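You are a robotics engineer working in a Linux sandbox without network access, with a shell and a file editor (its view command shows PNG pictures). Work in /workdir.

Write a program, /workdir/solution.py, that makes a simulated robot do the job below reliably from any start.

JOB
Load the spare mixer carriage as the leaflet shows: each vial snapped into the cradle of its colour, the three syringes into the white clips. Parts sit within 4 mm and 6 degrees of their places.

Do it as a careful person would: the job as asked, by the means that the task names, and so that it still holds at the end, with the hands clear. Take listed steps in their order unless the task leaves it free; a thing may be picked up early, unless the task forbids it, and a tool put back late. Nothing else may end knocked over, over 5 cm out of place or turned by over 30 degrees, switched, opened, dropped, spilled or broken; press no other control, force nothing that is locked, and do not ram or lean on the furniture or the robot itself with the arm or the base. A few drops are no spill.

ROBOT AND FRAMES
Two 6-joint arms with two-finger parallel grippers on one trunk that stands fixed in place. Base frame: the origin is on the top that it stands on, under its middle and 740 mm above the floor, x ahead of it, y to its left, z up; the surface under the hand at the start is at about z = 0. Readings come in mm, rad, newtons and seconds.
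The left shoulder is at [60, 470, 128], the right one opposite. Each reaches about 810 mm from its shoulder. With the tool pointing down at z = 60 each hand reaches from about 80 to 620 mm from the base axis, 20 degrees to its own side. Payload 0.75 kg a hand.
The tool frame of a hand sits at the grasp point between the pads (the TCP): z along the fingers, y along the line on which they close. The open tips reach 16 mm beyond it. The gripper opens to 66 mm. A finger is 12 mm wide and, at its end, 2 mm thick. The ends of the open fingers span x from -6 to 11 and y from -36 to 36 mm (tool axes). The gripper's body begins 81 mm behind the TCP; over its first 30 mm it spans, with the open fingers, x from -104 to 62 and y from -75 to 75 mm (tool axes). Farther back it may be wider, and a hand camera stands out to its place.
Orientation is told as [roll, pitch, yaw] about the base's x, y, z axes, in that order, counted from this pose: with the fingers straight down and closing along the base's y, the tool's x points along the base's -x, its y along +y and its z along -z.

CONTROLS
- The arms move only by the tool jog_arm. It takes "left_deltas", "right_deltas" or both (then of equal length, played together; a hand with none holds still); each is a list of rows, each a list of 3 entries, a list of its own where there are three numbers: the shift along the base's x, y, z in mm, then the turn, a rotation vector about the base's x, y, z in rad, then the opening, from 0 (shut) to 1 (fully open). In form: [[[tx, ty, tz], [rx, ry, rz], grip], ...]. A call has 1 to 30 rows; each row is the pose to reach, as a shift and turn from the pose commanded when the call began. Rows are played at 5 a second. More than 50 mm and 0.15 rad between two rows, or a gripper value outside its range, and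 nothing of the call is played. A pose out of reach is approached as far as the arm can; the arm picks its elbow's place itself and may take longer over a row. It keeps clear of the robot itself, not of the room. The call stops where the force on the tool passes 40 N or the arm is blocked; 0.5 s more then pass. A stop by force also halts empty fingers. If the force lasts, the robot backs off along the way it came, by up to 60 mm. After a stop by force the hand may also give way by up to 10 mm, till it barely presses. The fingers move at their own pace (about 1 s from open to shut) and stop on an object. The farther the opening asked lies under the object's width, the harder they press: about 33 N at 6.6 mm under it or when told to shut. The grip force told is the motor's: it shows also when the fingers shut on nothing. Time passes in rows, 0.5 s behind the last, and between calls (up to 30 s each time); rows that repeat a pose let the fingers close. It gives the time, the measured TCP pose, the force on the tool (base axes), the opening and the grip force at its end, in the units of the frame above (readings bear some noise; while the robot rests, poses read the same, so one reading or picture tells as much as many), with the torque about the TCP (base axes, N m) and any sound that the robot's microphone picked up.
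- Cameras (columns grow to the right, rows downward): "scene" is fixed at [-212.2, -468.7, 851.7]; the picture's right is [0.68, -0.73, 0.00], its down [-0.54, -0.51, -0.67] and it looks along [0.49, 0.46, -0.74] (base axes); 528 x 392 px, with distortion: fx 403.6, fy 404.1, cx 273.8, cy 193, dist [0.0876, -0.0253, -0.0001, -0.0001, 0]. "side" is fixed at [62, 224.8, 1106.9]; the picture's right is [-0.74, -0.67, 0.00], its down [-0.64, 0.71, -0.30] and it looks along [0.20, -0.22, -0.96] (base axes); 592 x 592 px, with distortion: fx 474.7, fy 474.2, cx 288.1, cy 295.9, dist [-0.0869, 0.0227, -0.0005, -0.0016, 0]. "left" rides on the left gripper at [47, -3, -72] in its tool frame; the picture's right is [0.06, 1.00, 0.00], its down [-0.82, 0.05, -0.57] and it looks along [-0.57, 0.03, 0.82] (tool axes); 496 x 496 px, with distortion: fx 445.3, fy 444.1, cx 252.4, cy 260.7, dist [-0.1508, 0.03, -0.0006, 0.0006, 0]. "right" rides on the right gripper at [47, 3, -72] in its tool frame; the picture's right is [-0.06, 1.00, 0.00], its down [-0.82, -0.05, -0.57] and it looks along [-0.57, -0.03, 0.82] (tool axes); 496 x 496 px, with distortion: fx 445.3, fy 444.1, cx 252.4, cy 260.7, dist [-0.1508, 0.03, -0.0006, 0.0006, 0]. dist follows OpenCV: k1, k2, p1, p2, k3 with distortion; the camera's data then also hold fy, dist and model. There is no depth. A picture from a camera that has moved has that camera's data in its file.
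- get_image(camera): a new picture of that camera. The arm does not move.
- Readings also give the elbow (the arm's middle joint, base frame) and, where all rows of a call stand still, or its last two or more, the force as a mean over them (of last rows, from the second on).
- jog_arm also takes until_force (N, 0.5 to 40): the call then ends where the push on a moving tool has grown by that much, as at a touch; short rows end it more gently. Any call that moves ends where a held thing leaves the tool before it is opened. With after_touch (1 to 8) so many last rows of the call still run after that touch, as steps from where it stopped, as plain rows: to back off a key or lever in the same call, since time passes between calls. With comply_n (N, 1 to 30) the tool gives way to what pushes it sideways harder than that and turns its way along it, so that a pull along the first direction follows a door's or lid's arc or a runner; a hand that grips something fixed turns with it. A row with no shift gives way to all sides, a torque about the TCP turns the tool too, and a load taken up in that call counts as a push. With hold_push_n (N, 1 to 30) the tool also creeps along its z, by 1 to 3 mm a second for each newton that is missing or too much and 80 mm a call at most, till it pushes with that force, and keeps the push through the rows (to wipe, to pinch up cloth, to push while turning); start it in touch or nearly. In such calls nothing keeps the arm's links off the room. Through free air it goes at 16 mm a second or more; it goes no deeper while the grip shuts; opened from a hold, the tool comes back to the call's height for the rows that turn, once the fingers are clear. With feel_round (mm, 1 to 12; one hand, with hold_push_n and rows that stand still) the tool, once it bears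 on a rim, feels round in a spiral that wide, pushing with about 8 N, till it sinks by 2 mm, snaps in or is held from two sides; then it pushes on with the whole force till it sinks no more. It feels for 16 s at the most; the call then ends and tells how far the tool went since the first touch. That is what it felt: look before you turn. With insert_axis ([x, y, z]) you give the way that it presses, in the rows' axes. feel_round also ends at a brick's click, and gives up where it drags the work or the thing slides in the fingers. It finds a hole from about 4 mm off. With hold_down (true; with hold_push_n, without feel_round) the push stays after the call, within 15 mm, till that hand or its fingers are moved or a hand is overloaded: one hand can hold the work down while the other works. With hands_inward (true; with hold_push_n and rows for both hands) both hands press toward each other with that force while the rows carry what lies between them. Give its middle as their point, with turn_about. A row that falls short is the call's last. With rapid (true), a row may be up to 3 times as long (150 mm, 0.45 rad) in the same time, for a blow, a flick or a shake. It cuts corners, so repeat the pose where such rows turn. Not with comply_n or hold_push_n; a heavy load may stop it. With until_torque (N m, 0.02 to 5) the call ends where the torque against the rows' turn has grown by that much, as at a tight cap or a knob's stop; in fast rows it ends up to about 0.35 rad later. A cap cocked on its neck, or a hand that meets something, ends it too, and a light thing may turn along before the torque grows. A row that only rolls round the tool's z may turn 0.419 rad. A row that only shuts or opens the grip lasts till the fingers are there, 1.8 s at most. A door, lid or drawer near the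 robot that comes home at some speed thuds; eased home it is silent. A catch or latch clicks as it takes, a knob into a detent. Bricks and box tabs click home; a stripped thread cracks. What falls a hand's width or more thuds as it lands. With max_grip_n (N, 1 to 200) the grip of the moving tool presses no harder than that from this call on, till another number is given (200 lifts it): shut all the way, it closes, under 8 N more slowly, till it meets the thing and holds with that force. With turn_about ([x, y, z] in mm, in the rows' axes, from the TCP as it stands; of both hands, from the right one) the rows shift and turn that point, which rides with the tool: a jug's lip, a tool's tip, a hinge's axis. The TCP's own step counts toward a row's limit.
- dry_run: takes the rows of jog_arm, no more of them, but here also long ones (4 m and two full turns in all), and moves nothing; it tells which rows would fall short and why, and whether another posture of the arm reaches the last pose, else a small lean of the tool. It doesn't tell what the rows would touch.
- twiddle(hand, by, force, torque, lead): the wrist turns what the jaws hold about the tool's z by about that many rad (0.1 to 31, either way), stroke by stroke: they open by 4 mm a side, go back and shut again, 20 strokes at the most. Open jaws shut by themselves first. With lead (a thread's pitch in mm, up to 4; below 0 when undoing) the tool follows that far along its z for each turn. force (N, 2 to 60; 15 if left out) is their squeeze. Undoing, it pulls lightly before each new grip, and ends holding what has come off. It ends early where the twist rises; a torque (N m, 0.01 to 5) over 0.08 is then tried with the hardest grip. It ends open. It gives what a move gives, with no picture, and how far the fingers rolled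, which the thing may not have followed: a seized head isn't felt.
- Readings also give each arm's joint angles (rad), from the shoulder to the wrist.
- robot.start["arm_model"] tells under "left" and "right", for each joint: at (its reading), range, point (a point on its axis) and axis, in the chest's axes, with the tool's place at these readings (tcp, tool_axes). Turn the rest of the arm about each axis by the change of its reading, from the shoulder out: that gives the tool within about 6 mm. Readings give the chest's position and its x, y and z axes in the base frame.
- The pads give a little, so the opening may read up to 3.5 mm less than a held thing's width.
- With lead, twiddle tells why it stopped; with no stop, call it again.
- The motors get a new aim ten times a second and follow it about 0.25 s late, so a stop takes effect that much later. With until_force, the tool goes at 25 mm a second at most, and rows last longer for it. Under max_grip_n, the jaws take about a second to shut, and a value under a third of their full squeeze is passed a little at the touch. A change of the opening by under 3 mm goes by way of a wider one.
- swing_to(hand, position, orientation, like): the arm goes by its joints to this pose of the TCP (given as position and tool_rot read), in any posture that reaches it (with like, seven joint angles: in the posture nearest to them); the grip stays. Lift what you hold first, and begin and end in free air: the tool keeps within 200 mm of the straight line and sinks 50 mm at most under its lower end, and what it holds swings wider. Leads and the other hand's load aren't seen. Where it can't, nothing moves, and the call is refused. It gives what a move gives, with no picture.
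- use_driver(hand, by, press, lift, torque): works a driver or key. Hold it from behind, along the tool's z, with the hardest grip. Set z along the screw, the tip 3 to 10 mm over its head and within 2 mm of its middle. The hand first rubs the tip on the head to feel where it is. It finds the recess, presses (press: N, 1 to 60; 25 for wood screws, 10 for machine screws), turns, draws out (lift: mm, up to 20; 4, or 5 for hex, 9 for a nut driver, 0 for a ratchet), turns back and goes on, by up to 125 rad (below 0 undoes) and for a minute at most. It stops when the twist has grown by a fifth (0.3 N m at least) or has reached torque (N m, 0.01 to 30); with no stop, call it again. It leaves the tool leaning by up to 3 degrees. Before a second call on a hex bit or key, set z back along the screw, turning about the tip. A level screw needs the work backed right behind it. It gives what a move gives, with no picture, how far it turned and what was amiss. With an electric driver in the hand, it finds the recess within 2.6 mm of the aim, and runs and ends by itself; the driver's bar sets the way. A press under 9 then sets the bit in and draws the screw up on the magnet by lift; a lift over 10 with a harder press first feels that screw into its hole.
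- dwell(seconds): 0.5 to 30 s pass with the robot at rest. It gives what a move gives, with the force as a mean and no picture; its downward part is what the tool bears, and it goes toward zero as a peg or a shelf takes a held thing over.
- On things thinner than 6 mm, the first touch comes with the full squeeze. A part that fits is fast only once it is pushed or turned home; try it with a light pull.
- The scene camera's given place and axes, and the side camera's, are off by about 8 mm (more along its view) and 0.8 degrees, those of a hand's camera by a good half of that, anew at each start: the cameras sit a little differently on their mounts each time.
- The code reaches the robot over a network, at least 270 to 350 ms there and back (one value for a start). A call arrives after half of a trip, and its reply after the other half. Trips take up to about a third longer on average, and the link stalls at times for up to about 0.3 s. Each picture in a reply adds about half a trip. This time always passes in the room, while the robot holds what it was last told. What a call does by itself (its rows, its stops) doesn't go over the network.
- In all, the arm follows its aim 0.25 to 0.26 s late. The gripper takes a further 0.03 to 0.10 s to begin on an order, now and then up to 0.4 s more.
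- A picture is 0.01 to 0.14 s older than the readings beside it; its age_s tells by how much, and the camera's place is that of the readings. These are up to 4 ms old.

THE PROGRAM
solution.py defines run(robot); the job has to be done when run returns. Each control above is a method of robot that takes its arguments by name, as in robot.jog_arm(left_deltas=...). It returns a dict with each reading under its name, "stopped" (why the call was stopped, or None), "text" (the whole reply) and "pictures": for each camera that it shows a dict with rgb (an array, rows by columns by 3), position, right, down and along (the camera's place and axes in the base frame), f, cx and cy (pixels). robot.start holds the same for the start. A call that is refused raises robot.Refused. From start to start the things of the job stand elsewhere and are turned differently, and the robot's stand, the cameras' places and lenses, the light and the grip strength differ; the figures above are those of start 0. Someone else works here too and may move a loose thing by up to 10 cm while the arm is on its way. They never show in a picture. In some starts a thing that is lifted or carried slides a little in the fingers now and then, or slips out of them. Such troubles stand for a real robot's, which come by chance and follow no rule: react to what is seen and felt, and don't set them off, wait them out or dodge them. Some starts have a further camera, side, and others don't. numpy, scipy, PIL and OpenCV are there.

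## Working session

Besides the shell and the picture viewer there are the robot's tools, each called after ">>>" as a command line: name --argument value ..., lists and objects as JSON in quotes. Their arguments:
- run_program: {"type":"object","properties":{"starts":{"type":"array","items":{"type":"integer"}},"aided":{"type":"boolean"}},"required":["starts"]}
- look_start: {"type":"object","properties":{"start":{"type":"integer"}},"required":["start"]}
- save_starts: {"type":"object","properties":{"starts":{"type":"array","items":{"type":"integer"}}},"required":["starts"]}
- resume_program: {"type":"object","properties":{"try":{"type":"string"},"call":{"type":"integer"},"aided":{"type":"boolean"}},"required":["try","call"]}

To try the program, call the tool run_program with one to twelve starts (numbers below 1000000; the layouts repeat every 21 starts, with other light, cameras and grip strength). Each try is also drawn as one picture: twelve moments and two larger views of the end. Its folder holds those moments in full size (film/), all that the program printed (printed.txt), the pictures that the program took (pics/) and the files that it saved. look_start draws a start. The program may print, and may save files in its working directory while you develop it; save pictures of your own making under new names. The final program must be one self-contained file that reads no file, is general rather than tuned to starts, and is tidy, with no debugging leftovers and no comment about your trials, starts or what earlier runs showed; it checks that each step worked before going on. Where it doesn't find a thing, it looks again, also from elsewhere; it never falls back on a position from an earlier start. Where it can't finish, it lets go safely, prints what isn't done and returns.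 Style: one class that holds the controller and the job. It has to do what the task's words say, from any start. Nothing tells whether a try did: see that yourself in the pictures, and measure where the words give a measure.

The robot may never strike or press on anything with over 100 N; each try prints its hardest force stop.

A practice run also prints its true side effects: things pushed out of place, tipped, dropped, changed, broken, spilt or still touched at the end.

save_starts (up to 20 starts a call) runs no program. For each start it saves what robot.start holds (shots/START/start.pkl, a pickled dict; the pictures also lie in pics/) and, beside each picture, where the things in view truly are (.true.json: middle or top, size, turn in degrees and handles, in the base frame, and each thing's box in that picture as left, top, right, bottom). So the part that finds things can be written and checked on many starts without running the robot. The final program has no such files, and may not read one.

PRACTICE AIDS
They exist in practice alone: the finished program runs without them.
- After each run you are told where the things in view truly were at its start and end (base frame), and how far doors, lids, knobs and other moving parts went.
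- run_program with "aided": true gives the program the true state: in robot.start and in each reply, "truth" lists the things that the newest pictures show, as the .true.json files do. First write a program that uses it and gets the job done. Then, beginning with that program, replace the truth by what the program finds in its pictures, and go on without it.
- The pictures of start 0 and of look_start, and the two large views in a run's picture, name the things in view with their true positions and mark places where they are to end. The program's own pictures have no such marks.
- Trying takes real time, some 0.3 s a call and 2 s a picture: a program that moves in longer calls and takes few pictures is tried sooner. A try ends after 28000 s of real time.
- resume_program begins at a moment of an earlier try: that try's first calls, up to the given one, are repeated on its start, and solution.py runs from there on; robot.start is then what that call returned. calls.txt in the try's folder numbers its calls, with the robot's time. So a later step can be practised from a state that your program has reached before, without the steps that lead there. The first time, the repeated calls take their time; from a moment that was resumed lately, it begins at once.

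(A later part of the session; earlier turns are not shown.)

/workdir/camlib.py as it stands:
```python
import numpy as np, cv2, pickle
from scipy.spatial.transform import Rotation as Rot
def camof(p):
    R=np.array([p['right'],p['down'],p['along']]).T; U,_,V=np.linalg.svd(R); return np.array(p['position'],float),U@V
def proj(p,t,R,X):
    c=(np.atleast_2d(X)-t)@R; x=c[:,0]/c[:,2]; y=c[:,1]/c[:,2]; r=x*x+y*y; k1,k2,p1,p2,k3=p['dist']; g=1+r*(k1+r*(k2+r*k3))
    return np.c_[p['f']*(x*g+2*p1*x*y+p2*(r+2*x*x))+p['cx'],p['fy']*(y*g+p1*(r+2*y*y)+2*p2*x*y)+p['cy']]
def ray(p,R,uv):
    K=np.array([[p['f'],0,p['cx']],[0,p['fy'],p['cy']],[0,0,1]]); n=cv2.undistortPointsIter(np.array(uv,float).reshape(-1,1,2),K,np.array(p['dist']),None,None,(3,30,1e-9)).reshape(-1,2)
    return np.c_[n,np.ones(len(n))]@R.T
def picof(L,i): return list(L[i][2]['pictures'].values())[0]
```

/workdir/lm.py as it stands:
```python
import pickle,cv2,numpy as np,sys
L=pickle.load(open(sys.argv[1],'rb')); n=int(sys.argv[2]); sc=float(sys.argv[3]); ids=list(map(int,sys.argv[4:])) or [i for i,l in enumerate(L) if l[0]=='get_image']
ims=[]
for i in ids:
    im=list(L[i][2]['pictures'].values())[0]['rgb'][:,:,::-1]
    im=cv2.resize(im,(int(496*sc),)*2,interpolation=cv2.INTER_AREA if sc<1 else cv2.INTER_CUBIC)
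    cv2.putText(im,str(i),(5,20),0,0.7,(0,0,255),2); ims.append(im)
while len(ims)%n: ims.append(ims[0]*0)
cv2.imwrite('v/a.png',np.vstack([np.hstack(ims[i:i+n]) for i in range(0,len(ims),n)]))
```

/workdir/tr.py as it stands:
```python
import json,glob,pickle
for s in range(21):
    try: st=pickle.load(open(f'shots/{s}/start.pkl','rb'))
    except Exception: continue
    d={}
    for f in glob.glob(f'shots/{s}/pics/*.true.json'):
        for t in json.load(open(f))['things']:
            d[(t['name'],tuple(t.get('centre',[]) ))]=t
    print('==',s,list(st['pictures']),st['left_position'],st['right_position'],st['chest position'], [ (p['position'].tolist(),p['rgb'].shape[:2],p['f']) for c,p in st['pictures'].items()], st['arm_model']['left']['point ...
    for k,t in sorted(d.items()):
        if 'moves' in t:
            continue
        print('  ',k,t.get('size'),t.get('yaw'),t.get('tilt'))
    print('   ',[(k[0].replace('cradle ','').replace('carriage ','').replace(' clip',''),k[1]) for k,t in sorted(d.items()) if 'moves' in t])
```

```bash
cd /workdir; cat ba2.py; cat ba5.py; python3 tr.py
```

```text
from vis import *
import vis
from camlib import camof,picof
import pickle,time
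L=pickle.load(open('survey0.pkl','rb')); F=pickle.load(open('fits0.pkl','rb'))
P0=dict(x0=-95.4,x1=20,yL=50.8,yR=-422.4,lx0=-95.4,lx=-81.4,lw=22,lz=53.1,rx0=15.6,rx1=19.7,rw=22,rz0=60,rz1=82,vx0=-54,vx1=-14.6,vy0=12.4,vz0=53,vy1=20.6,vz1=62,vy2=22.8,vz2=60,wx0=-79.7,wx1=-77.5,sz=64.4,tz=86,sw=12.4,
 px0=-69.7,px1=-56,pw=6,pz=64.4,jx0=-68.7,jx1=-56.7,jy=14.1,jz=86.2,ky=7,kz=78,a0=-10.5,a1=-5.6,b0=1,b1=5.9,fw=15,fz=76,fi=8.9,fl=65,cy=-297)
def lines(p):
    g=Bag(**p); out=[]
    def loop(points, colour="", closed=True):
        points = np.array(points, float)
        for a, b in zip(points, np.roll(points, -1, 0) if closed else points[1:]): out.append((a, b, colour))
    def rect(x0, x1, y0, y1, z, colour=""): loop([(x0, y0, z), (x1, y0, z), (x1, y1, z), (x0, y1, z)], colour)
    loop([(g.x1, -268, 53), (g.x1, g.yR, 53), (g.x0, g.yR, 53), (g.x0, g.yL, 53), (g.x1, g.yL, 53)], closed=False)
    for colour, y in CRADLE_Y.items():
        rect(g.lx0, g.lx, y - g.lw, y + g.lw, g.lz, colour)
        a,b=y-g.rw,y+g.rw
        rect(g.rx0,g.rx1,a,b,g.rz1,colour)
        for x in(g.rx0,g.rx1): loop([(x,a,g.rz1),(x,a,g.rz0),(x,b,g.rz0),(x,b,g.rz1)],colour,False)
        for x in(g.wx0,g.wx1):
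            loop([(x,y-g.sw,80),(x,y-g.sw,g.sz),(x,y+g.sw,g.sz),(x,y+g.sw,80)],closed=False)
            for s in(-1,1): loop([(x,y+s*17,g.tz),(x,y+s*32,g.tz)],closed=False)
        for s in (-1, 1):
            loop([(g.vx0, y + s * g.vy0, g.vz0), (g.vx1, y + s * g.vy0, g.vz0), (g.vx1, y + s * g.vy1, g.vz1), (g.vx0, y + s * g.vy1, g.vz1)])
            loop([(g.vx1, y + s * g.vy2, g.vz2), (g.vx0, y + s * g.vy2, g.vz2)],closed=False)
    for y in (g.cy,g.cy-50,g.cy-100):
        rect(g.px0, g.px1, y - g.pw, y + g.pw, g.pz)
        for s in (-1, 1):
            loop([(g.jx0, y + s * g.ky, g.kz), (g.jx0, y + s * g.jy, g.jz), (g.jx1, y + s * g.jy, g.jz), (g.jx1, y + s * g.ky, g.kz)])
        for x0, x1 in ((g.a0,g.a1), (g.b0,g.b1)):
            for s in (-1, 1):
                loop([(x0, y + s * 11.5, g.fz), (x0, y + s * g.fw, g.fz), (x1, y + s * g.fw, g.fz), (x1, y + s * 11.5, g.fz)], closed=False)
                for x in (x0,x1): loop([(x,y+s*g.fw,g.fz),(x,y+s*g.fw,60)],closed=False)
            for x in (x0, x1):
                loop([(x, y - 8.9, g.fl), (x, y + 8.9, g.fl)], closed=False)
    return out
L0=lines(P0); N=[max(1,int(l/(2 if l<60 else 5))) for l in [np.linalg.norm(b-a) for a,b,c in L0]]
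def pts(p): return np.array([a+(b-a)*(i+1)/(n+1) for (a,b,c),n in zip(lines(p),N) for i in range(n)])
D=np.array([unit(b-a) for (a,b,c),n in zip(L0,N) for i in range(n)]); C=np.array([c for (a,b,c),n in zip(L0,N) for i in range(n)])
X0=pts(P0); ks=list(P0); G=np.stack([pts({**P0,k:P0[k]+1})-X0 for k in ks],2)
th=np.zeros(len(ks))
ids={'left':list(range(3,30,2)),'right':list(range(39,66,2))}; V={};T={}
for h in ids:
    free=cv2.erode((np.max([picof(L,i)['rgb'].mean(2) for i in ids[h]],0)>110).astype(np.float32),np.ones((9,9)))
    for i in ids[h]:
        V[i]=make_view(picof(L,i)); V[i].free=free; T[i]=F[i][1].T
for i,e in {43:[2.7,0,11.8,.2,1.4,-2.5],47:[-5.3,.7,9.8,.7,1.8,-2.7],55:[-2.6,-1.9,8.9,.5,1.1,-2.5],53:[-1.5,-6.7,8.9,1,1.7,-2.6]}.items():
    t,R=camof(picof(L,i)); T[i]=inv(frame(t+e[:3],rot(np.radians(e[3:]))@R))@frame([316,183,0])
for i in (49,57): del V[i]
for it in range(14):
    X=X0+G@th; A=np.eye(len(ks))*2; bb=-2*th; st={}; tot=0
    for i,v in V.items():
        keep=np.flatnonzero(~behind_boxes(inv(T[i])[:3,3],X0,CARRIAGE.boxes))
        P,I,uv,n=visible_edges(v,T[i],lambda e:(X[keep],D[keep],keep))
        off,m=edge_offsets(v,uv,n,C[I],3 if it<5 else 2); J=edge_jacobian(v,T[i],P,n); K=np.einsum('ni,nik->nk',J[:,:3],G[I])
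        w=m/(1+(off/(1.5 if it<5 else .8))**2)**2; H=J.T@(J*w[:,None]); Bm=J.T@(K*w[:,None]); g=J.T@(w*off); Hi=np.linalg.inv(H)
        A+=K.T@(K*w[:,None])-Bm.T@Hi@Bm; bb+=K.T@(w*off)-Bm.T@Hi@g; st[i]=(Hi,Bm,g); tot+=w.sum()
        F[i]=(F[i][0],Bag(T=T[i],H=H,share=1,P=P,left=off,merit=m))
    d=np.linalg.solve(A,bb); th+=d
    for i,(Hi,Bm,g) in st.items(): T[i]=T[i]@step(Hi@(g-Bm@d))
    print(it,round(tot),end='; ')
print({k:round(float(P0[k]+t),2) for k,t in zip(ks,th)})
pickle.dump({i:F[i] for i in V},open('fits1.pkl','wb'))
from t2 import *
cal={'left':[.63,.34,-.38,-2.4,1.26,5.62,-.88,-.58,2.68,-.1,.19,.1],'right':[-.61,-.12,.01,1.77,.28,1.59,.26,2.47,-8.41,.15,.09,.07]}
def state(i,h):
    while L[i][0]=='get_image': i-=1
    return q6(L[i][2][h+'_joint angles'])
def cam(i):
    h=L[i][1]['camera']; q=state(i,h); v=np.array(cal[h])
    return frame(*fk(h,q+np.radians(v[:6])))@inv(frame(*fk(h,q)))@frame(*camof(picof(L,i)))@step(v[6:]*[1,1,1,.01745,.01745,.01745])
if __name__=='__main__':
    def rect(i,o,ex,ey,w,h,s):
        v=make_view(picof(L,i)); u,t=np.meshgrid(np.arange(w*s)/s,np.arange(h*s)/s); X=np.array(o)+u[...,None]*ex+t[...,None]*ey
        return cv2.remap(picof(L,i)['rgb'][:,:,::-1],project(v,apply(inv(cam(i)),X)).astype('f4'),None,cv2.INTER_CUBIC)
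    tiles=[]
    c=np.array([419,227,0.]); d=unit((cam(36)[:3,3]-c)*[1,1,0]); ex=np.cross([0,0,1],d); print(cam(36)[:3,3]-c)
    tiles.append(rect(36,c-30*ex+[0,0,150],ex,np.array([0,0,-1]),60,160,5))
    tiles.append(rect(69,[272-80*.985+25*.174,-406-80*.174-25*.985,8.5],np.array([-.174,.985,0]),np.array([.985,.174,0]),50,160,5))
    tiles.append(rect(69,[272-80*.985-25*.174,-406+80*.174-25*.985,8.5],np.array([.174,.985,0]),np.array([.985,-.174,0]),50,160,5))
    for t in tiles:
        for y in range(0,800,50): cv2.line(t,(0,y),(12,y),(0,0,255)); cv2.putText(t,str(y//5),(14,y+4),0,.35,(0,0,255))
    FS=[(x,y,z,r) for xs,y,z,r in(((1,7),1,12.6,2),((-1,8),3.5,5,3.5),((-3,8),6.5,-5,5.5),((-5,9),10,-17,7.5),((-9,11),13,-32,9.5),((-13,1,16),15,-48,11),((-8,10),15,-62,11)) for x in xs]
    HS=[(x,y,-84,17) for x in(-8,10) for y in range(-60,61,20)]+[(52,0,-79,13),(32,0,-84,8),(-84,0,-112,32),(-45,0,-120,22),(0,0,-115,36),(0,0,-155,38),(0,0,-200,45)]
    col=[]
    for i in (74,94,83,76):
        q=state(i,'left')+np.radians(cal['left'][:6]); g=0 if i==94 else 33; S=np.array(HS+[(x,s*(y+g),z,r) for x,y,z,r in FS for s in(-1,1)],float)
        W=apply(frame(*fk('left',q)),S[:,:3]); ax,pt,R=chain('left',q); W=np.r_[W,[pt[2]+(pt[3]-pt[2])*k for k in(0,.2,.4,.6,.8)]]; r=np.r_[S[:,3],55,35,35,40,42]
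        v=make_view(picof(L,i)); X=apply(inv(cam(i)),W); im=(255*(cv2.resize(picof(L,i)['rgb'][:,:,::-1],None,fx=1.25,fy=1.25)/255)**.6).astype('u1')
        for u,rr in zip(project(v,X),r*445/X[:,2]): cv2.circle(im,tuple((u*1.25).astype(int).tolist()),int(rr*1.25),(0,255,0))
        col.append(im[130:530,80:540])
    cv2.imwrite('v/a.png',np.hstack(tiles+[np.vstack(col[:2]),np.vstack(col[2:])]))
    A=[];b=[]
    for name,obs in {'knee':[(1,'scene',(597-528,92)),(4,'scene',(940-528,520-392)),(6,'scene',(428,915-784)),(9,'scene',(48,1335-1176))],'head':[(1,'scene',(602-528,35)),(4,'scene',(925-528,462-392)),(6,'scene',(428,862-784)),(1,'side',(278,540))]}.items():
        A=np.zeros((3,3));b=np.zeros(3)
        for k,c,uv in obs:
            p=pickle.load(open(f'shots/{k}/start.pkl','rb'))['pictures'][c]; t,R=camof(p); d=unit(R@rays(make_view(p),uv)[0]); M=np.eye(3)-np.outer(d,d); A+=M; b+=M@t
        print(name,np.linalg.solve(A,b))
== 0 ['scene', 'right', 'left', 'side'] [297.1, 192.6, 305.8] [340.3, -89.4, 243.5] [0.1, 0.2, 128.0] [([-212.2, -468.7, 851.7], (392, 528), 403.6), ([295.4, -84.2, 315.8], (496, 496), 445.3), ([251.1, 189.7, 378.4], (496, 496), 445.3), ([62.0, 224.8, 1106.9], (592, 592), 474.7)] [60.0, 470.0, -48.0]
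   ('blue-capped vial', (419.0, 227.0, 55.0)) [49.0, 49.0, 111.0] -56.0 0
   ('diluent syringe', (263.0, -334.0, 9.0)) [31.0, 17.0, 144.0] -90.0 90
   ('diluent syringe', (272.0, -406.0, 9.0)) [31.0, 17.0, 144.0] -80.0 90
   ('diluent syringe', (274.0, -279.0, 9.0)) [31.0, 17.0, 144.0] -88.0 90
   ('green-capped vial', (318.0, 468.0, 55.0)) [49.0, 49.0, 111.0] 74.0 0
   ('red-capped vial', (346.0, 373.0, 55.0)) [49.0, 49.0, 111.0] 31.0 0
   ('yellow-capped vial', (371.0, 70.0, 55.0)) [49.0, 49.0, 111.0] -135.0 0
    [('blue left', (316.0, -21.0, 82.0)), ('blue right', (316.0, -75.0, 82.0)), ('first left jaw', (253.0, -104.0, 68.0)), ('first right jaw', (253.0, -124.0, 68.0)), ('second left jaw', (253.0, -154.0, 68.0)), ('second right jaw', (253.0, -174.0, 68.0)), ('green left', (316.0, 210.0, 82.0)), ('red left', (316.0, 56.0, 82.0)), ('red right', (316.0, 2.0, 82.0))]
== 1 ['scene', 'right', 'left', 'side'] [287.9, 15.6, 243.0] [286.6, -305.2, 325.4] [0.1, 0.0, 128.0] [([-178.0, -798.5, 1218.9], (392, 528), 478.2), ([240.6, -300.0, 397.9], (496, 496), 445.3), ([241.2, 12.8, 315.8], (496, 496), 445.3), ([48.6, -56.1, 1090.6], (592, 592), 409.1)] [60.0, 470.0, -48.0]
   ('blue-capped vial', (435.0, -34.0, 55.0)) [49.0, 49.0, 111.0] 37.0 0
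   ('diluent syringe', (245.0, -560.0, 9.0)) [31.0, 17.0, 144.0] -83.0 90
   ('diluent syringe', (266.0, -365.0, 9.0)) [31.0, 17.0, 144.0] -89.0 90
   ('diluent syringe', (292.0, -467.0, 9.0)) [31.0, 17.0, 144.0] -84.0 90
   ('green-capped vial', (219.0, 178.0, 55.0)) [49.0, 49.0, 111.0] -176.0 0
   ('red-capped vial', (378.0, 211.0, 55.0)) [49.0, 49.0, 111.0] -95.0 0
   ('yellow-capped vial', (244.0, -58.0, 55.0)) [49.0, 49.0, 111.0] 8.0 0
    [('blue left', (366.0, -121.0, 82.0)), ('second right jaw', (303.0, -274.0, 68.0)), ('third left jaw', (303.0, -304.0, 68.0)), ('third right jaw', (303.0, -324.0, 68.0)), ('green right', (366.0, 56.0, 82.0)), ('red left', (366.0, -44.0, 82.0)), ('red right', (366.0, -98.0, 82.0)), ('yellow left', (366.0, 33.0, 82.0)), ('yellow right', (366.0, -21.0, 82.0))]
== 2 ['scene', 'right', 'left', 'side'] [327.8, 133.6, 273.0] [395.9, -468.8, 267.9] [-0.1, -0.0, 128.0] [([-373.2, -1226.2, 1230.2], (392, 528), 530.1), ([350.4, -463.6, 340.6], (496, 496), 445.3), ([281.3, 131.0, 346.1], (496, 496), 445.3), ([-64.3, -122.7, 1100.8], (592, 592), 413.1)] [60.0, 470.0, -48.0]
   ('blue-capped vial', (415.0, 300.0, 55.0)) [49.0, 49.0, 111.0] 85.0 0
   ('diluent syringe', (258.0, -420.0, 9.0)) [31.0, 17.0, 144.0] -103.0 90
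   ('diluent syringe', (307.0, -269.0, 9.0)) [31.0, 17.0, 144.0] -93.0 90
   ('diluent syringe', (432.0, -360.0, 9.0)) [31.0, 17.0, 144.0] -93.0 90
   ('green-capped vial', (190.0, 421.0, 55.0)) [49.0, 49.0, 111.0] 8.0 0
   ('red-capped vial', (381.0, 385.0, 55.0)) [49.0, 49.0, 111.0] 43.0 0
   ('yellow-capped vial', (210.0, 123.0, 55.0)) [49.0, 49.0, 111.0] -179.0 0
    [('blue left', (366.0, -21.0, 82.0)), ('blue right', (366.0, -75.0, 82.0)), ('third right jaw', (303.0, -224.0, 68.0)), ('green left', (366.0, 210.0, 82.0)), ('green right', (366.0, 156.0, 82.0)), ('red left', (366.0, 56.0, 82.0)), ('red right', (366.0, 2.0, 82.0)), ('yellow left', (366.0, 133.0, 82.0)), ('yellow right', (366.0, 79.0, 82.0))]
== 3 ['scene', 'right', 'left', 'side'] [341.5, 87.9, 242.8] [323.6, -265.6, 292.8] [0.1, 0.2, 127.9] [([-76.8, -12.5, 656.7], (392, 528), 209.3), ([279.3, -262.6, 365.2], (496, 496), 445.3), ([296.1, 83.6, 315.9], (496, 496), 445.3), ([435.5, -145.8, 1184.5], (592, 592), 416.1)] [60.0, 470.0, -48.0]
   ('blue-capped vial', (335.0, 365.0, 55.0)) [49.0, 49.0, 111.0] 108.0 0
   ('diluent syringe', (397.0, -439.0, 9.0)) [31.0, 17.0, 144.0] -99.0 90
   ('diluent syringe', (418.0, -566.0, 9.0)) [31.0, 17.0, 144.0] -113.0 90
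   ('diluent syringe', (500.0, -369.0, 9.0)) [31.0, 17.0, 144.0] -95.0 90
   ('green-capped vial', (430.0, 258.0, 55.0)) [49.0, 49.0, 111.0] 92.0 0
   ('red-capped vial', (582.0, 339.0, 55.0)) [49.0, 49.0, 111.0] -37.0 0
   ('yellow-capped vial', (266.0, 116.0, 55.0)) [49.0, 49.0, 111.0] 46.0 0
    [('first left jaw', (353.0, -204.0, 68.0)), ('first right jaw', (353.0, -224.0, 68.0)), ('second left jaw', (353.0, -254.0, 68.0)), ('second right jaw', (353.0, -274.0, 68.0)), ('third left jaw', (353.0, -304.0, 68.0)), ('third right jaw', (353.0, -324.0, 68.0)), ('green left', (416.0, 110.0, 82.0)), ('green right', (416.0, 56.0, 82.0)), ('yellow left', (416.0, 33.0, 82.0))]
== 4 ['scene', 'right', 'left', 'side'] [278.5, 76.4, 269.3] [352.1, -224.2, 244.9] [-0.1, -0.0, 128.0] [([-748.5, 966.5, 1114.0], (392, 528), 530.1), ([304.0, -220.9, 317.7], (496, 496), 445.3), ([231.2, 71.9, 342.2], (496, 496), 445.3), ([-48.1, 97.5, 1088.1], (592, 592), 497.6)] [60.0, 470.0, -48.0]
   ('blue-capped vial', (387.0, 397.0, 55.0)) [49.0, 49.0, 111.0] -105.0 0
   ('diluent syringe', (273.0, -268.0, 9.0)) [31.0, 17.0, 144.0] -92.0 90
   ('diluent syringe', (357.0, -381.0, 9.0)) [31.0, 17.0, 144.0] -94.0 90
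   ('diluent syringe', (371.0, -484.0, 9.0)) [31.0, 17.0, 144.0] -91.0 90
   ('green-capped vial', (509.0, 300.0, 55.0)) [49.0, 49.0, 111.0] 53.0 0
   ('red-capped vial', (258.0, 251.0, 55.0)) [49.0, 49.0, 111.0] 160.0 0
   ('yellow-capped vial', (489.0, -117.0, 55.0)) [49.0, 49.0, 111.0] -96.0 0
    [('blue left', (416.0, -71.0, 82.0)), ('blue right', (416.0, -125.0, 82.0)), ('first left jaw', (353.0, -154.0, 68.0)), ('first right jaw', (353.0, -174.0, 68.0)), ('second left jaw', (353.0, -204.0, 68.0)), ('second right jaw', (353.0, -224.0, 68.0)), ('third left jaw', (353.0, -254.0, 68.0)), ('third right jaw', (353.0, -274.0, 68.0)), ('yellow left', (416.0, 83.0, 82.0))]
== 5 ['scene', 'right', 'left', 'side'] [346.0, 70.3, 243.4] [292.0, -201.0, 290.8] [0.1, 0.1, 128.0] [([-567.4, 966.0, 1304.3], (392, 528), 530.1), ([244.2, -199.2, 363.1], (496, 496), 445.3), ([299.0, 65.4, 316.2], (496, 496), 445.3), ([158.1, 74.3, 1161.2], (592, 592), 472.1)] [60.0, 470.0, -48.0]
   ('blue-capped vial', (410.0, 252.0, 55.0)) [49.0, 49.0, 111.0] -113.0 0
   ('diluent syringe', (242.0, -280.0, 9.0)) [31.0, 17.0, 144.0] -94.0 90
   ('diluent syringe', (454.0, -288.0, 9.0)) [31.0, 17.0, 144.0] -95.0 90
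   ('diluent syringe', (476.0, -444.0, 9.0)) [31.0, 17.0, 144.0] -112.0 90
   ('green-capped vial', (245.0, 122.0, 55.0)) [49.0, 49.0, 111.0] -140.0 0
   ('red-capped vial', (551.0, 349.0, 55.0)) [49.0, 49.0, 111.0] 156.0 0
   ('yellow-capped vial', (151.0, 170.0, 55.0)) [49.0, 49.0, 111.0] 140.0 0
    [('blue left', (366.0, -21.0, 82.0)), ('blue right', (366.0, -75.0, 82.0)), ('third left jaw', (303.0, -204.0, 68.0)), ('green left', (366.0, 210.0, 82.0)), ('green right', (366.0, 156.0, 82.0)), ('red left', (366.0, 56.0, 82.0)), ('red right', (366.0, 2.0, 82.0)), ('yellow left', (366.0, 133.0, 82.0)), ('yellow right', (366.0, 79.0, 82.0))]
== 6 ['scene', 'right', 'left', 'side'] [306.1, 177.3, 244.6] [395.0, -471.3, 236.8] [0.3, 0.1, 127.9] [([-540.1, 1059.4, 1301.6], (392, 528), 530.1), ([347.2, -469.9, 309.6], (496, 496), 445.3), ([258.8, 172.7, 317.3], (496, 496), 445.3), ([12.9, -20.3, 1141.5], (592, 592), 415.7)] [60.0, 470.0, -48.0]
   ('blue-capped vial', (252.0, 221.0, 55.0)) [49.0, 49.0, 111.0] -154.0 0
   ('diluent syringe', (271.0, -374.0, 9.0)) [31.0, 17.0, 144.0] -57.0 90
   ('diluent syringe', (315.0, -240.0, 9.0)) [31.0, 17.0, 144.0] -74.0 90
   ('diluent syringe', (504.0, -294.0, 9.0)) [31.0, 17.0, 144.0] -67.0 90
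< truncated lines 158-167 >
...d vial', (161.0, 176.0, 55.0)) [49.0, 49.0, 111.0] -44.0 0
   ('red-capped vial', (476.0, 146.0, 55.0)) [49.0, 49.0, 111.0] 17.0 0
   ('yellow-capped vial', (336.0, 368.0, 55.0)) [49.0, 49.0, 111.0] -97.0 0
    [('blue left', (366.0, -21.0, 82.0)), ('blue right', (366.0, -75.0, 82.0)), ('first left jaw', (303.0, -104.0, 68.0)), ('first right jaw', (303.0, -124.0, 68.0)), ('second left jaw', (303.0, -154.0, 68.0)), ('second right jaw', (303.0, -174.0, 68.0)), ('third left jaw', (303.0, -204.0, 68.0)), ('third right jaw', (303.0, -224.0, 68.0)), ('red right', (366.0, 2.0, 82.0))]
== 8 ['scene', 'right', 'left', 'side'] [331.2, 122.5, 244.0] [340.1, -243.3, 245.7] [-0.2, 0.0, 127.9] [([-752.8, -961.7, 1330.3], (392, 528), 530.1), ([294.7, -241.0, 318.1], (496, 496), 445.3), ([285.2, 118.4, 316.9], (496, 496), 445.3), ([-66.8, 79.7, 1134.7], (592, 592), 430.9)] [60.0, 470.0, -48.0]
   ('blue-capped vial', (212.0, 391.0, 55.0)) [49.0, 49.0, 111.0] -154.0 0
   ('diluent syringe', (105.0, -210.0, 9.0)) [31.0, 17.0, 144.0] -59.0 90
   ('diluent syringe', (244.0, -460.0, 9.0)) [31.0, 17.0, 144.0] -81.0 90
   ('diluent syringe', (343.0, -341.0, 9.0)) [31.0, 17.0, 144.0] -74.0 90
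   ('green-capped vial', (361.0, 386.0, 55.0)) [49.0, 49.0, 111.0] 121.0 0
   ('red-capped vial', (120.0, 149.0, 55.0)) [49.0, 49.0, 111.0] 142.0 0
   ('yellow-capped vial', (101.0, 259.0, 55.0)) [49.0, 49.0, 111.0] -179.0 0
    [('blue left', (266.0, -21.0, 82.0)), ('third left jaw', (203.0, -204.0, 68.0)), ('third right jaw', (203.0, -224.0, 68.0)), ('green left', (266.0, 210.0, 82.0)), ('green right', (266.0, 156.0, 82.0)), ('red left', (266.0, 56.0, 82.0)), ('red right', (266.0, 2.0, 82.0)), ('yellow left', (266.0, 133.0, 82.0)), ('yellow right', (266.0, 79.0, 82.0))]
== 9 ['scene', 'right', 'left', 'side'] [321.8, 145.7, 244.8] [331.7, -116.8, 243.7] [0.2, 0.2, 128.0] [([-147.6, -625.1, 1231.1], (392, 528), 530.1), ([283.5, -114.2, 316.3], (496, 496), 445.3), ([274.6, 141.6, 317.8], (496, 496), 445.3), ([187.1, 60.3, 1529.8], (592, 592), 601.0)] [60.0, 470.0, -48.0]
   ('blue-capped vial', (429.0, 561.0, 55.0)) [49.0, 49.0, 111.0] 72.0 0
   ('diluent syringe', (292.0, -377.0, 9.0)) [31.0, 17.0, 144.0] -103.0 90
   ('diluent syringe', (505.0, -263.0, 9.0)) [31.0, 17.0, 144.0] -103.0 90
   ('diluent syringe', (524.0, -124.0, 9.0)) [31.0, 17.0, 144.0] -113.0 90
   ('green-capped vial', (270.0, 397.0, 55.0)) [49.0, 49.0, 111.0] -177.0 0
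   ('red-capped vial', (481.0, 235.0, 55.0)) [49.0, 49.0, 111.0] -22.0 0
   ('yellow-capped vial', (499.0, -12.0, 55.0)) [49.0, 49.0, 111.0] -154.0 0
    [('first left jaw', (353.0, -54.0, 68.0)), ('first right jaw', (353.0, -74.0, 68.0)), ('second left jaw', (353.0, -104.0, 68.0)), ('second right jaw', (353.0, -124.0, 68.0)), ('third left jaw', (353.0, -154.0, 68.0)), ('third right jaw', (353.0, -174.0, 68.0)), ('red left', (416.0, 106.0, 82.0)), ('yellow left', (416.0, 183.0, 82.0)), ('yellow right', (416.0, 129.0, 82.0))]
== 10 ['scene', 'right', 'left', 'side'] [346.8, 65.5, 243.1] [303.0, -181.5, 245.1] [-0.0, 0.2, 128.1] [([571.5, 542.0, 882.5], (392, 528), 335.6), ([255.4, -179.7, 317.6], (496, 496), 445.3), ([299.8, 60.9, 315.9], (496, 496), 445.3), ([23.3, -211.9, 1066.1], (592, 592), 426.3)] [60.0, 470.0, -48.0]
   ('blue-capped vial', (375.0, 221.0, 55.0)) [49.0, 49.0, 111.0] 29.0 0
   ('diluent syringe', (313.0, -337.0, 9.0)) [31.0, 17.0, 144.0] -101.0 90
   ('diluent syringe', (387.0, -503.0, 9.0)) [31.0, 17.0, 144.0] -92.0 90
   ('diluent syringe', (449.0, -407.0, 9.0)) [31.0, 17.0, 144.0] -82.0 90
   ('green-capped vial', (292.0, 203.0, 55.0)) [49.0, 49.0, 111.0] 154.0 0
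   ('red-capped vial', (627.0, 311.0, 55.0)) [49.0, 49.0, 111.0] -136.0 0
   ('yellow-capped vial', (281.0, 324.0, 55.0)) [49.0, 49.0, 111.0] -72.0 0
    [('first left jaw', (353.0, -154.0, 68.0)), ('first right jaw', (353.0, -174.0, 68.0)), ('second left jaw', (353.0, -204.0, 68.0)), ('second right jaw', (353.0, -224.0, 68.0)), ('third left jaw', (353.0, -254.0, 68.0)), ('green right', (416.0, 106.0, 82.0)), ('red left', (416.0, 6.0, 82.0)), ('yellow left', (416.0, 83.0, 82.0)), ('yellow right', (416.0, 29.0, 82.0))]
== 11 ['scene', 'right', 'left', 'side'] [341.6, 89.0, 243.2] [309.4, -169.4, 244.6] [0.1, 0.0, 128.0] [([-163.5, 910.4, 948.2], (392, 528), 530.1), ([264.7, -166.9, 317.3], (496, 496), 445.3), ([295.9, 84.8, 316.2], (496, 496), 445.3), ([428.1, -53.9, 1504.4], (592, 592), 636.6)] [60.0, 470.0, -48.0]
   ('blue-capped vial', (278.0, -44.0, 55.0)) [49.0, 49.0, 111.0] 129.0 0
   ('diluent syringe', (331.0, -348.0, 9.0)) [31.0, 17.0, 144.0] -104.0 90
   ('diluent syringe', (348.0, -263.0, 9.0)) [31.0, 17.0, 144.0] -79.0 90
   ('diluent syringe', (374.0, -464.0, 9.0)) [31.0, 17.0, 144.0] -83.0 90
   ('green-capped vial', (242.0, 335.0, 55.0)) [49.0, 49.0, 111.0] -110.0 0
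   ('red-capped vial', (495.0, 75.0, 55.0)) [49.0, 49.0, 111.0] 23.0 0
   ('yellow-capped vial', (507.0, 197.0, 55.0)) [49.0, 49.0, 111.0] -96.0 0
    [('first right jaw', (353.0, -124.0, 68.0)), ('second left jaw', (353.0, -154.0, 68.0)), ('second right jaw', (353.0, -174.0, 68.0)), ('third left jaw', (353.0, -204.0, 68.0)), ('third right jaw', (353.0, -224.0, 68.0)), ('green right', (416.0, 156.0, 82.0)), ('red left', (416.0, 56.0, 82.0)), ('yellow left', (416.0, 133.0, 82.0)), ('yellow right', (416.0, 79.0, 82.0))]
== 12 ['scene', 'right', 'left', 'side'] [338.7, 98.4, 242.7] [324.2, -263.8, 245.5] [0.1, 0.0, 127.9] [([-310.7, 989.9, 1411.3], (392, 528), 530.1), ([275.9, -258.7, 318.3], (496, 496), 445.3), ([291.2, 95.3, 316.0], (496, 496), 445.3), ([55.7, -235.4, 1108.1], (592, 592), 464.6)] [60.0, 470.0, -48.0]
   ('blue-capped vial', (467.0, 340.0, 55.0)) [49.0, 49.0, 111.0] -109.0 0
   ('diluent syringe', (257.0, -277.0, 9.0)) [31.0, 17.0, 144.0] -100.0 90
   ('diluent syringe', (365.0, -351.0, 9.0)) [31.0, 17.0, 144.0] -84.0 90
   ('diluent syringe', (414.0, -449.0, 9.0)) [31.0, 17.0, 144.0] -79.0 90
   ('green-capped vial', (261.0, 287.0, 55.0)) [49.0, 49.0, 111.0] -98.0 0
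   ('red-capped vial', (436.0, 79.0, 55.0)) [49.0, 49.0, 111.0] -137.0 0
   ('yellow-capped vial', (245.0, 20.0, 55.0)) [49.0, 49.0, 111.0] 145.0 0
    [('blue left', (366.0, -21.0, 82.0)), ('third left jaw', (303.0, -204.0, 68.0)), ('third right jaw', (303.0, -224.0, 68.0)), ('green left', (366.0, 210.0, 82.0)), ('green right', (366.0, 156.0, 82.0)), ('red left', (366.0, 56.0, 82.0)), ('red right', (366.0, 2.0, 82.0)), ('yellow left', (366.0, 133.0, 82.0)), ('yellow right', (366.0, 79.0, 82.0))]
== 13 ['scene', 'right', 'left', 'side'] [272.9, 96.1, 277.1] [302.4, -181.9, 245.3] [-0.1, -0.0, 127.9] [([-321.4, 569.7, 1215.2], (392, 528), 530.1), ([258.0, -177.9, 317.7], (496, 496), 445.3), ([227.5, 92.2, 349.9], (496, 496), 445.3), ([-116.3, -193.2, 1423.8], (592, 592), 688.9)] [60.0, 470.0, -48.0]
   ('blue-capped vial', (280.0, 358.0, 55.0)) [49.0, 49.0, 111.0] 86.0 0
   ('diluent syringe', (155.0, -353.0, 9.0)) [31.0, 17.0, 144.0] -98.0 90
   ('diluent syringe', (221.0, -222.0, 9.0)) [31.0, 17.0, 144.0] -80.0 90
   ('diluent syringe', (392.0, -295.0, 9.0)) [31.0, 17.0, 144.0] -107.0 90
   ('green-capped vial', (176.0, 328.0, 55.0)) [49.0, 49.0, 111.0] -61.0 0
   ('red-capped vial', (130.0, 87.0, 55.0)) [49.0, 49.0, 111.0] 39.0 0
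   ('yellow-capped vial', (421.0, 356.0, 55.0)) [49.0, 49.0, 111.0] -92.0 0
    [('blue left', (316.0, 29.0, 82.0)), ('first right jaw', (253.0, -74.0, 68.0)), ('second left jaw', (253.0, -104.0, 68.0)), ('second right jaw', (253.0, -124.0, 68.0)), ('third left jaw', (253.0, -154.0, 68.0)), ('third right jaw', (253.0, -174.0, 68.0)), ('red left', (316.0, 106.0, 82.0)), ('red right', (316.0, 52.0, 82.0)), ('yellow right', (316.0, 129.0, 82.0))]
== 14 ['scene', 'right', 'left', 'side'] [298.6, 189.6, 279.6] [281.0, -58.8, 264.4] [-0.1, -0.0, 128.1] [([720.8, -549.3, 845.2], (392, 528), 347.6), ([232.5, -55.6, 336.8], (496, 496), 445.3), ([251.3, 185.6, 352.6], (496, 496), 445.3), ([119.0, 183.6, 1127.5], (592, 592), 455.1)] [60.0, 470.0, -48.0]
   ('blue-capped vial', (526.0, 238.0, 55.0)) [49.0, 49.0, 111.0] 113.0 0
   ('diluent syringe', (315.0, -276.0, 9.0)) [31.0, 17.0, 144.0] -71.0 90
   ('diluent syringe', (480.0, -116.0, 9.0)) [31.0, 17.0, 144.0] -53.0 90
   ('diluent syringe', (487.0, -336.0, 9.0)) [31.0, 17.0, 144.0] -114.0 90
   ('green-capped vial', (465.0, 486.0, 55.0)) [49.0, 49.0, 111.0] 62.0 0
   ('red-capped vial', (358.0, 337.0, 55.0)) [49.0, 49.0, 111.0] 169.0 0
   ('yellow-capped vial', (465.0, 41.0, 55.0)) [49.0, 49.0, 111.0] -69.0 0
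    [('blue right', (416.0, -25.0, 82.0)), ('first left jaw', (353.0, -54.0, 68.0)), ('first right jaw', (353.0, -74.0, 68.0)), ('second left jaw', (353.0, -104.0, 68.0)), ('second right jaw', (353.0, -124.0, 68.0)), ('third left jaw', (353.0, -154.0, 68.0)), ('third right jaw', (353.0, -174.0, 68.0)), ('green right', (416.0, 206.0, 82.0)), ('yellow left', (416.0, 183.0, 82.0))]
== 15 ['scene', 'right', 'left', 'side'] [271.0, 633.7, 285.8] [352.1, -223.9, 245.1] [-0.1, 0.0, 128.0] [([-57.4, -669.4, 835.8], (392, 528), 423.8), ([307.6, -218.9, 317.7], (496, 496), 445.3), ([225.7, 632.2, 358.9], (496, 496), 445.3), ([24.8, -22.7, 1206.4], (592, 592), 515.8)] [60.0, 470.0, -48.0]
   ('blue-capped vial', (201.0, 260.0, 55.0)) [49.0, 49.0, 111.0] 75.0 0
   ('diluent syringe', (295.0, -335.0, 9.0)) [31.0, 17.0, 144.0] -67.0 90
   ('diluent syringe', (497.0, -297.0, 9.0)) [31.0, 17.0, 144.0] -81.0 90
   ('diluent syringe', (516.0, -426.0, 9.0)) [31.0, 17.0, 144.0] -54.0 90
   ('green-capped vial', (566.0, 407.0, 55.0)) [49.0, 49.0, 111.0] -67.0 0
   ('red-capped vial', (462.0, 156.0, 55.0)) [49.0, 49.0, 111.0] -7.0 0
   ('yellow-capped vial', (459.0, 245.0, 55.0)) [49.0, 49.0, 111.0] 61.0 0
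    [('blue left', (416.0, -71.0, 82.0)), ('blue right', (416.0, -125.0, 82.0)), ('first left jaw', (353.0, -154.0, 68.0)), ('first right jaw', (353.0, -174.0, 68.0)), ('second left jaw', (353.0, -204.0, 68.0)), ('second right jaw', (353.0, -224.0, 68.0)), ('third left jaw', (353.0, -254.0, 68.0)), ('third right jaw', (353.0, -274.0, 68.0)), ('red right', (416.0, -48.0, 82.0))]
== 16 ['scene', 'right', 'left', 'side'] [287.6, 13.2, 243.3] [328.1, -259.0, 273.9] [-0.0, -0.1, 128.1] [([237.1, -1234.3, 821.2], (392, 528), 530.1), ([279.8, -254.5, 346.4], (496, 496), 445.3), ([239.6, 10.0, 315.9], (496, 496), 445.3), ([20.9, 8.2, 1095.1], (592, 592), 481.9)] [60.0, 470.0, -48.0]
   ('blue-capped vial', (212.0, 101.0, 55.0)) [49.0, 49.0, 111.0] 116.0 0
   ('diluent syringe', (209.0, -368.0, 9.0)) [31.0, 17.0, 144.0] -110.0 90
   ('diluent syringe', (254.0, -472.0, 9.0)) [31.0, 17.0, 144.0] -95.0 90
   ('diluent syringe', (433.0, -444.0, 9.0)) [31.0, 17.0, 144.0] -113.0 90
   ('green-capped vial', (494.0, 186.0, 55.0)) [49.0, 49.0, 111.0] -143.0 0
   ('red-capped vial', (292.0, 225.0, 55.0)) [49.0, 49.0, 111.0] -141.0 0
   ('yellow-capped vial', (205.0, -1.0, 55.0)) [49.0, 49.0, 111.0] -99.0 0
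    [('first right jaw', (303.0, -224.0, 68.0)), ('second left jaw', (303.0, -254.0, 68.0)), ('second right jaw', (303.0, -274.0, 68.0)), ('third left jaw', (303.0, -304.0, 68.0)), ('green left', (366.0, 110.0, 82.0)), ('green right', (366.0, 56.0, 82.0)), ('red left', (366.0, -44.0, 82.0)), ('yellow left', (366.0, 33.0, 82.0)), ('yellow right', (366.0, -21.0, 82.0))]
== 17 ['scene', 'right', 'left', 'side'] [284.7, 211.3, 312.4] [276.3, -83.2, 284.8] [-0.2, -0.0, 128.0] [([-74.9, 996.3, 1000.6], (392, 528), 530.1), ([231.1, -79.3, 357.2], (496, 496), 445.3), ([239.0, 207.8, 385.0], (496, 496), 445.3), ([50.8, 85.6, 1139.6], (592, 592), 379.9)] [60.0, 470.0, -48.0]
   ('blue-capped vial', (277.0, 128.0, 55.0)) [49.0, 49.0, 111.0] -140.0 0
   ('diluent syringe', (264.0, -151.0, 9.0)) [31.0, 17.0, 144.0] -117.0 90
   ('diluent syringe', (366.0, -416.0, 9.0)) [31.0, 17.0, 144.0] -102.0 90
   ('diluent syringe', (413.0, -295.0, 9.0)) [31.0, 17.0, 144.0] -102.0 90
   ('green-capped vial', (428.0, 431.0, 55.0)) [49.0, 49.0, 111.0] 11.0 0
   ('red-capped vial', (204.0, 422.0, 55.0)) [49.0, 49.0, 111.0] 87.0 0
   ('yellow-capped vial', (500.0, 347.0, 55.0)) [49.0, 49.0, 111.0] -144.0 0
    [('blue right', (416.0, -25.0, 82.0)), ('first left jaw', (353.0, -54.0, 68.0)), ('first right jaw', (353.0, -74.0, 68.0)), ('second left jaw', (353.0, -104.0, 68.0)), ('second right jaw', (353.0, -124.0, 68.0)), ('third left jaw', (353.0, -154.0, 68.0)), ('third right jaw', (353.0, -174.0, 68.0)), ('green right', (416.0, 206.0, 82.0)), ('yellow left', (416.0, 183.0, 82.0))]
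== 18 ['scene', 'right', 'left', 'side'] [274.7, 90.1, 286.9] [307.1, -174.5, 245.1] [0.2, 0.1, 128.2] [([-354.6, -425.4, 848.7], (392, 528), 513.6), ([259.3, -172.4, 317.7], (496, 496), 445.3), ([227.3, 85.4, 359.6], (496, 496), 445.3), ([8.2, -32.8, 1121.7], (592, 592), 577.0)] [60.0, 470.0, -48.0]
   ('blue-capped vial', (217.0, 374.0, 55.0)) [49.0, 49.0, 111.0] -127.0 0
   ('diluent syringe', (263.0, -196.0, 9.0)) [31.0, 17.0, 144.0] -83.0 90
   ('diluent syringe', (281.0, -257.0, 9.0)) [31.0, 17.0, 144.0] -91.0 90
   ('diluent syringe', (320.0, -333.0, 9.0)) [31.0, 17.0, 144.0] -102.0 90
   ('green-capped vial', (92.0, 167.0, 55.0)) [49.0, 49.0, 111.0] 172.0 0
   ('red-capped vial', (311.0, 216.0, 55.0)) [49.0, 49.0, 111.0] -94.0 0
   ('yellow-capped vial', (410.0, 322.0, 55.0)) [49.0, 49.0, 111.0] -149.0 0
    [('blue left', (266.0, 79.0, 82.0)), ('blue right', (266.0, 25.0, 82.0)), ('second left jaw', (203.0, -54.0, 68.0)), ('second right jaw', (203.0, -74.0, 68.0)), ('third left jaw', (203.0, -104.0, 68.0)), ('third right jaw', (203.0, -124.0, 68.0)), ('red left', (266.0, 156.0, 82.0)), ('red right', (266.0, 102.0, 82.0)), ('yellow right', (266.0, 179.0, 82.0))]
== 19 ['scene', 'right', 'left', 'side'] [281.8, 64.9, 271.2] [395.6, -471.5, 264.3] [0.0, 0.0, 128.1] [([-445.7, -836.7, 1579.2], (392, 528), 530.1), ([350.2, -466.4, 337.1], (496, 496), 445.3), ([235.0, 62.2, 343.8], (496, 496), 445.3), ([-272.4, 14.4, 1457.2], (592, 592), 564.1)] [60.0, 470.0, -48.0]
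   ('blue-capped vial', (217.0, 489.0, 55.0)) [49.0, 49.0, 111.0] -142.0 0
   ('diluent syringe', (215.0, -274.0, 9.0)) [31.0, 17.0, 144.0] -85.0 90
   ('diluent syringe', (256.0, -466.0, 9.0)) [31.0, 17.0, 144.0] -73.0 90
   ('diluent syringe', (383.0, -363.0, 9.0)) [31.0, 17.0, 144.0] -87.0 90
   ('green-capped vial', (175.0, 224.0, 55.0)) [49.0, 49.0, 111.0] 98.0 0
   ('leaflet', (581.0, -93.0, 133.0)) [420.0, 193.0, 265.0] -85.0 0
   ('red-capped vial', (371.0, 348.0, 55.0)) [49.0, 49.0, 111.0] -17.0 0
   ('yellow-capped vial', (106.0, 1.0, 55.0)) [49.0, 49.0, 111.0] 148.0 0
    [('blue left', (316.0, -21.0, 82.0)), ('blue right', (316.0, -75.0, 82.0)), ('green left', (316.0, 210.0, 82.0)), ('green right', (316.0, 156.0, 82.0)), ('red left', (316.0, 56.0, 82.0)), ('red right', (316.0, 2.0, 82.0)), ('yellow left', (316.0, 133.0, 82.0)), ('yellow right', (316.0, 79.0, 82.0))]
```

```bash
cd /workdir; python3 lm.py survey0.pkl 4 0.9 3 9 15 21 32 34 36 45 55 67 69 71; ls start0/pics shots/0 shots/0/pics; cat shots/0/pics/000_scene.true.json | head -c 3000
```

```text
shots/0:
pics
start.pkl

shots/0/pics:
000_left.json
000_left.png
000_left.true.json
000_right.json
000_right.png
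000_right.true.json
000_scene.json
000_scene.png
000_scene.true.json
000_side.json
000_side.png
000_side.true.json

start0/pics:
000_left.json
000_left.png
000_right.json
000_right.png
000_scene.json
000_scene.png
000_side.json
000_side.png
{"time_s": 0.0, "things": [{"name": "green-capped vial", "centre": [318.0, 468.0, 55.0], "size": [49.0, 49.0, 111.0], "yaw": 74.0, "tilt": 0, "foot_top_z": [0.0, 111.0], "box": [165, 107, 185, 142]}, {"name": "yellow-capped vial", "centre": [371.0, 70.0, 55.0], "size": [49.0, 49.0, 111.0], "yaw": -135.0, "tilt": 0, "foot_top_z": [0.0, 111.0], "box": [271, 160, 288, 189]}, {"name": "red-capped vial", "centre": [346.0, 373.0, 55.0], "size": [49.0, 49.0, 111.0], "yaw": 31.0, "tilt": 0, "foot_top_z": [0.0, 111.0], "box": [193, 117, 212, 152]}, {"name": "blue-capped vial", "centre": [419.0, 227.0, 55.0], "size": [49.0, 49.0, 111.0], "yaw": -56.0, "tilt": 0, "foot_top_z": [0.0, 111.0], "box": [243, 127, 260, 163]}, {"name": "diluent syringe", "centre": [274.0, -279.0, 9.0], "size": [31.0, 17.0, 144.0], "yaw": -88.0, "tilt": 90, "foot_top_z": [0.0, 17.0], "box": [342, 267, 380, 310]}, {"name": "diluent syringe", "centre": [263.0, -334.0, 9.0], "size": [31.0, 17.0, 144.0], "yaw": -90.0, "tilt": 90, "foot_top_z": [0.0, 17.0], "box": [358, 291, 382, 330]}, {"name": "diluent syringe", "centre": [272.0, -406.0, 9.0], "size": [31.0, 17.0, 144.0], "yaw": -80.0, "tilt": 90, "foot_top_z": [0.0, 17.0], "box": [413, 296, 426, 325]}, {"name": "blue cradle right clip", "centre": [316.0, -75.0, 82.0], "moves": "turns", "axis": [1.0, 0.0, 0.0], "pivot": [316.0, -76.0, 53.0], "now": -0.0, "shut_open": [0.0, 14.0], "box": [303, 203, 310, 220]}, {"name": "blue cradle left clip", "centre": [316.0, -21.0, 82.0], "moves": "turns", "axis": [-1.0, 0.0, 0.0], "pivot":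 [316.0, -20.0, 53.0], "now": -0.0, "shut_open": [0.0, 14.0], "box": [288, 191, 295, 208]}, {"name": "red cradle right clip", "centre": [316.0, 2.0, 82.0], "moves": "turns", "axis": [1.0, 0.0, 0.0], "pivot": [316.0, 1.0, 53.0], "now": -0.0, "shut_open": [0.0, 14.0], "box": [279, 187, 288, 204]}, {"name": "carriage first clip left jaw", "centre": [253.0, -104.0, 68.0], "moves": "turns", "axis": [-1.0, 0.0, 0.0], "pivot": [253.0, -104.0, 53.0], "now": -0.0, "shut_open": [0.0, 14.0], "box": [296, 228, 302, 240]}, {"name": "carriage first clip right jaw", "centre": [253.0, -124.0, 68.0], "moves": "turns", "axis": [1.0, 0.0, 0.0], "pivot": [253.0, -124.0, 53.0], "now": -0.0, "shut_open": [0.0, 14.0], "box": [303, 234, 308, 244]}, {"name": "carriage second clip left jaw", "centre": [253.0, -154.0, 68.0], "moves": "turns", "axis": [-1.0, 0.0, 0.0], "pivot": [253.0, -154.0, 53.0], "now": -0.0, "shut_open": [0.0, 14.0], "box": [312, 240, 318, 252]}, {"name": "carriage second clip right jaw", "centre": [253.0, -174.0, 68.0], "moves": "turns", "axis": [1.0, 0.0, 0.0], "pivot": [253.0, -174.0, 53.0], "now": -0.0, "shut_open": [0.0, 14.0], "box": [320, 246, 324, 257]}, {"name": "red cradle left clip", "centre": [316.0, 56.0, 82.0], "moves": "turns", "axis": [-1.0, 0.0, 0.0], "pivot": [316.0, 57.0, 53.0], "now": -0.0, "shut_open": [0.0, 14.0], "box": [265, 176, 272, 193]}, {"name": "green cradle left clip", "centre": [316.0, 21
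```

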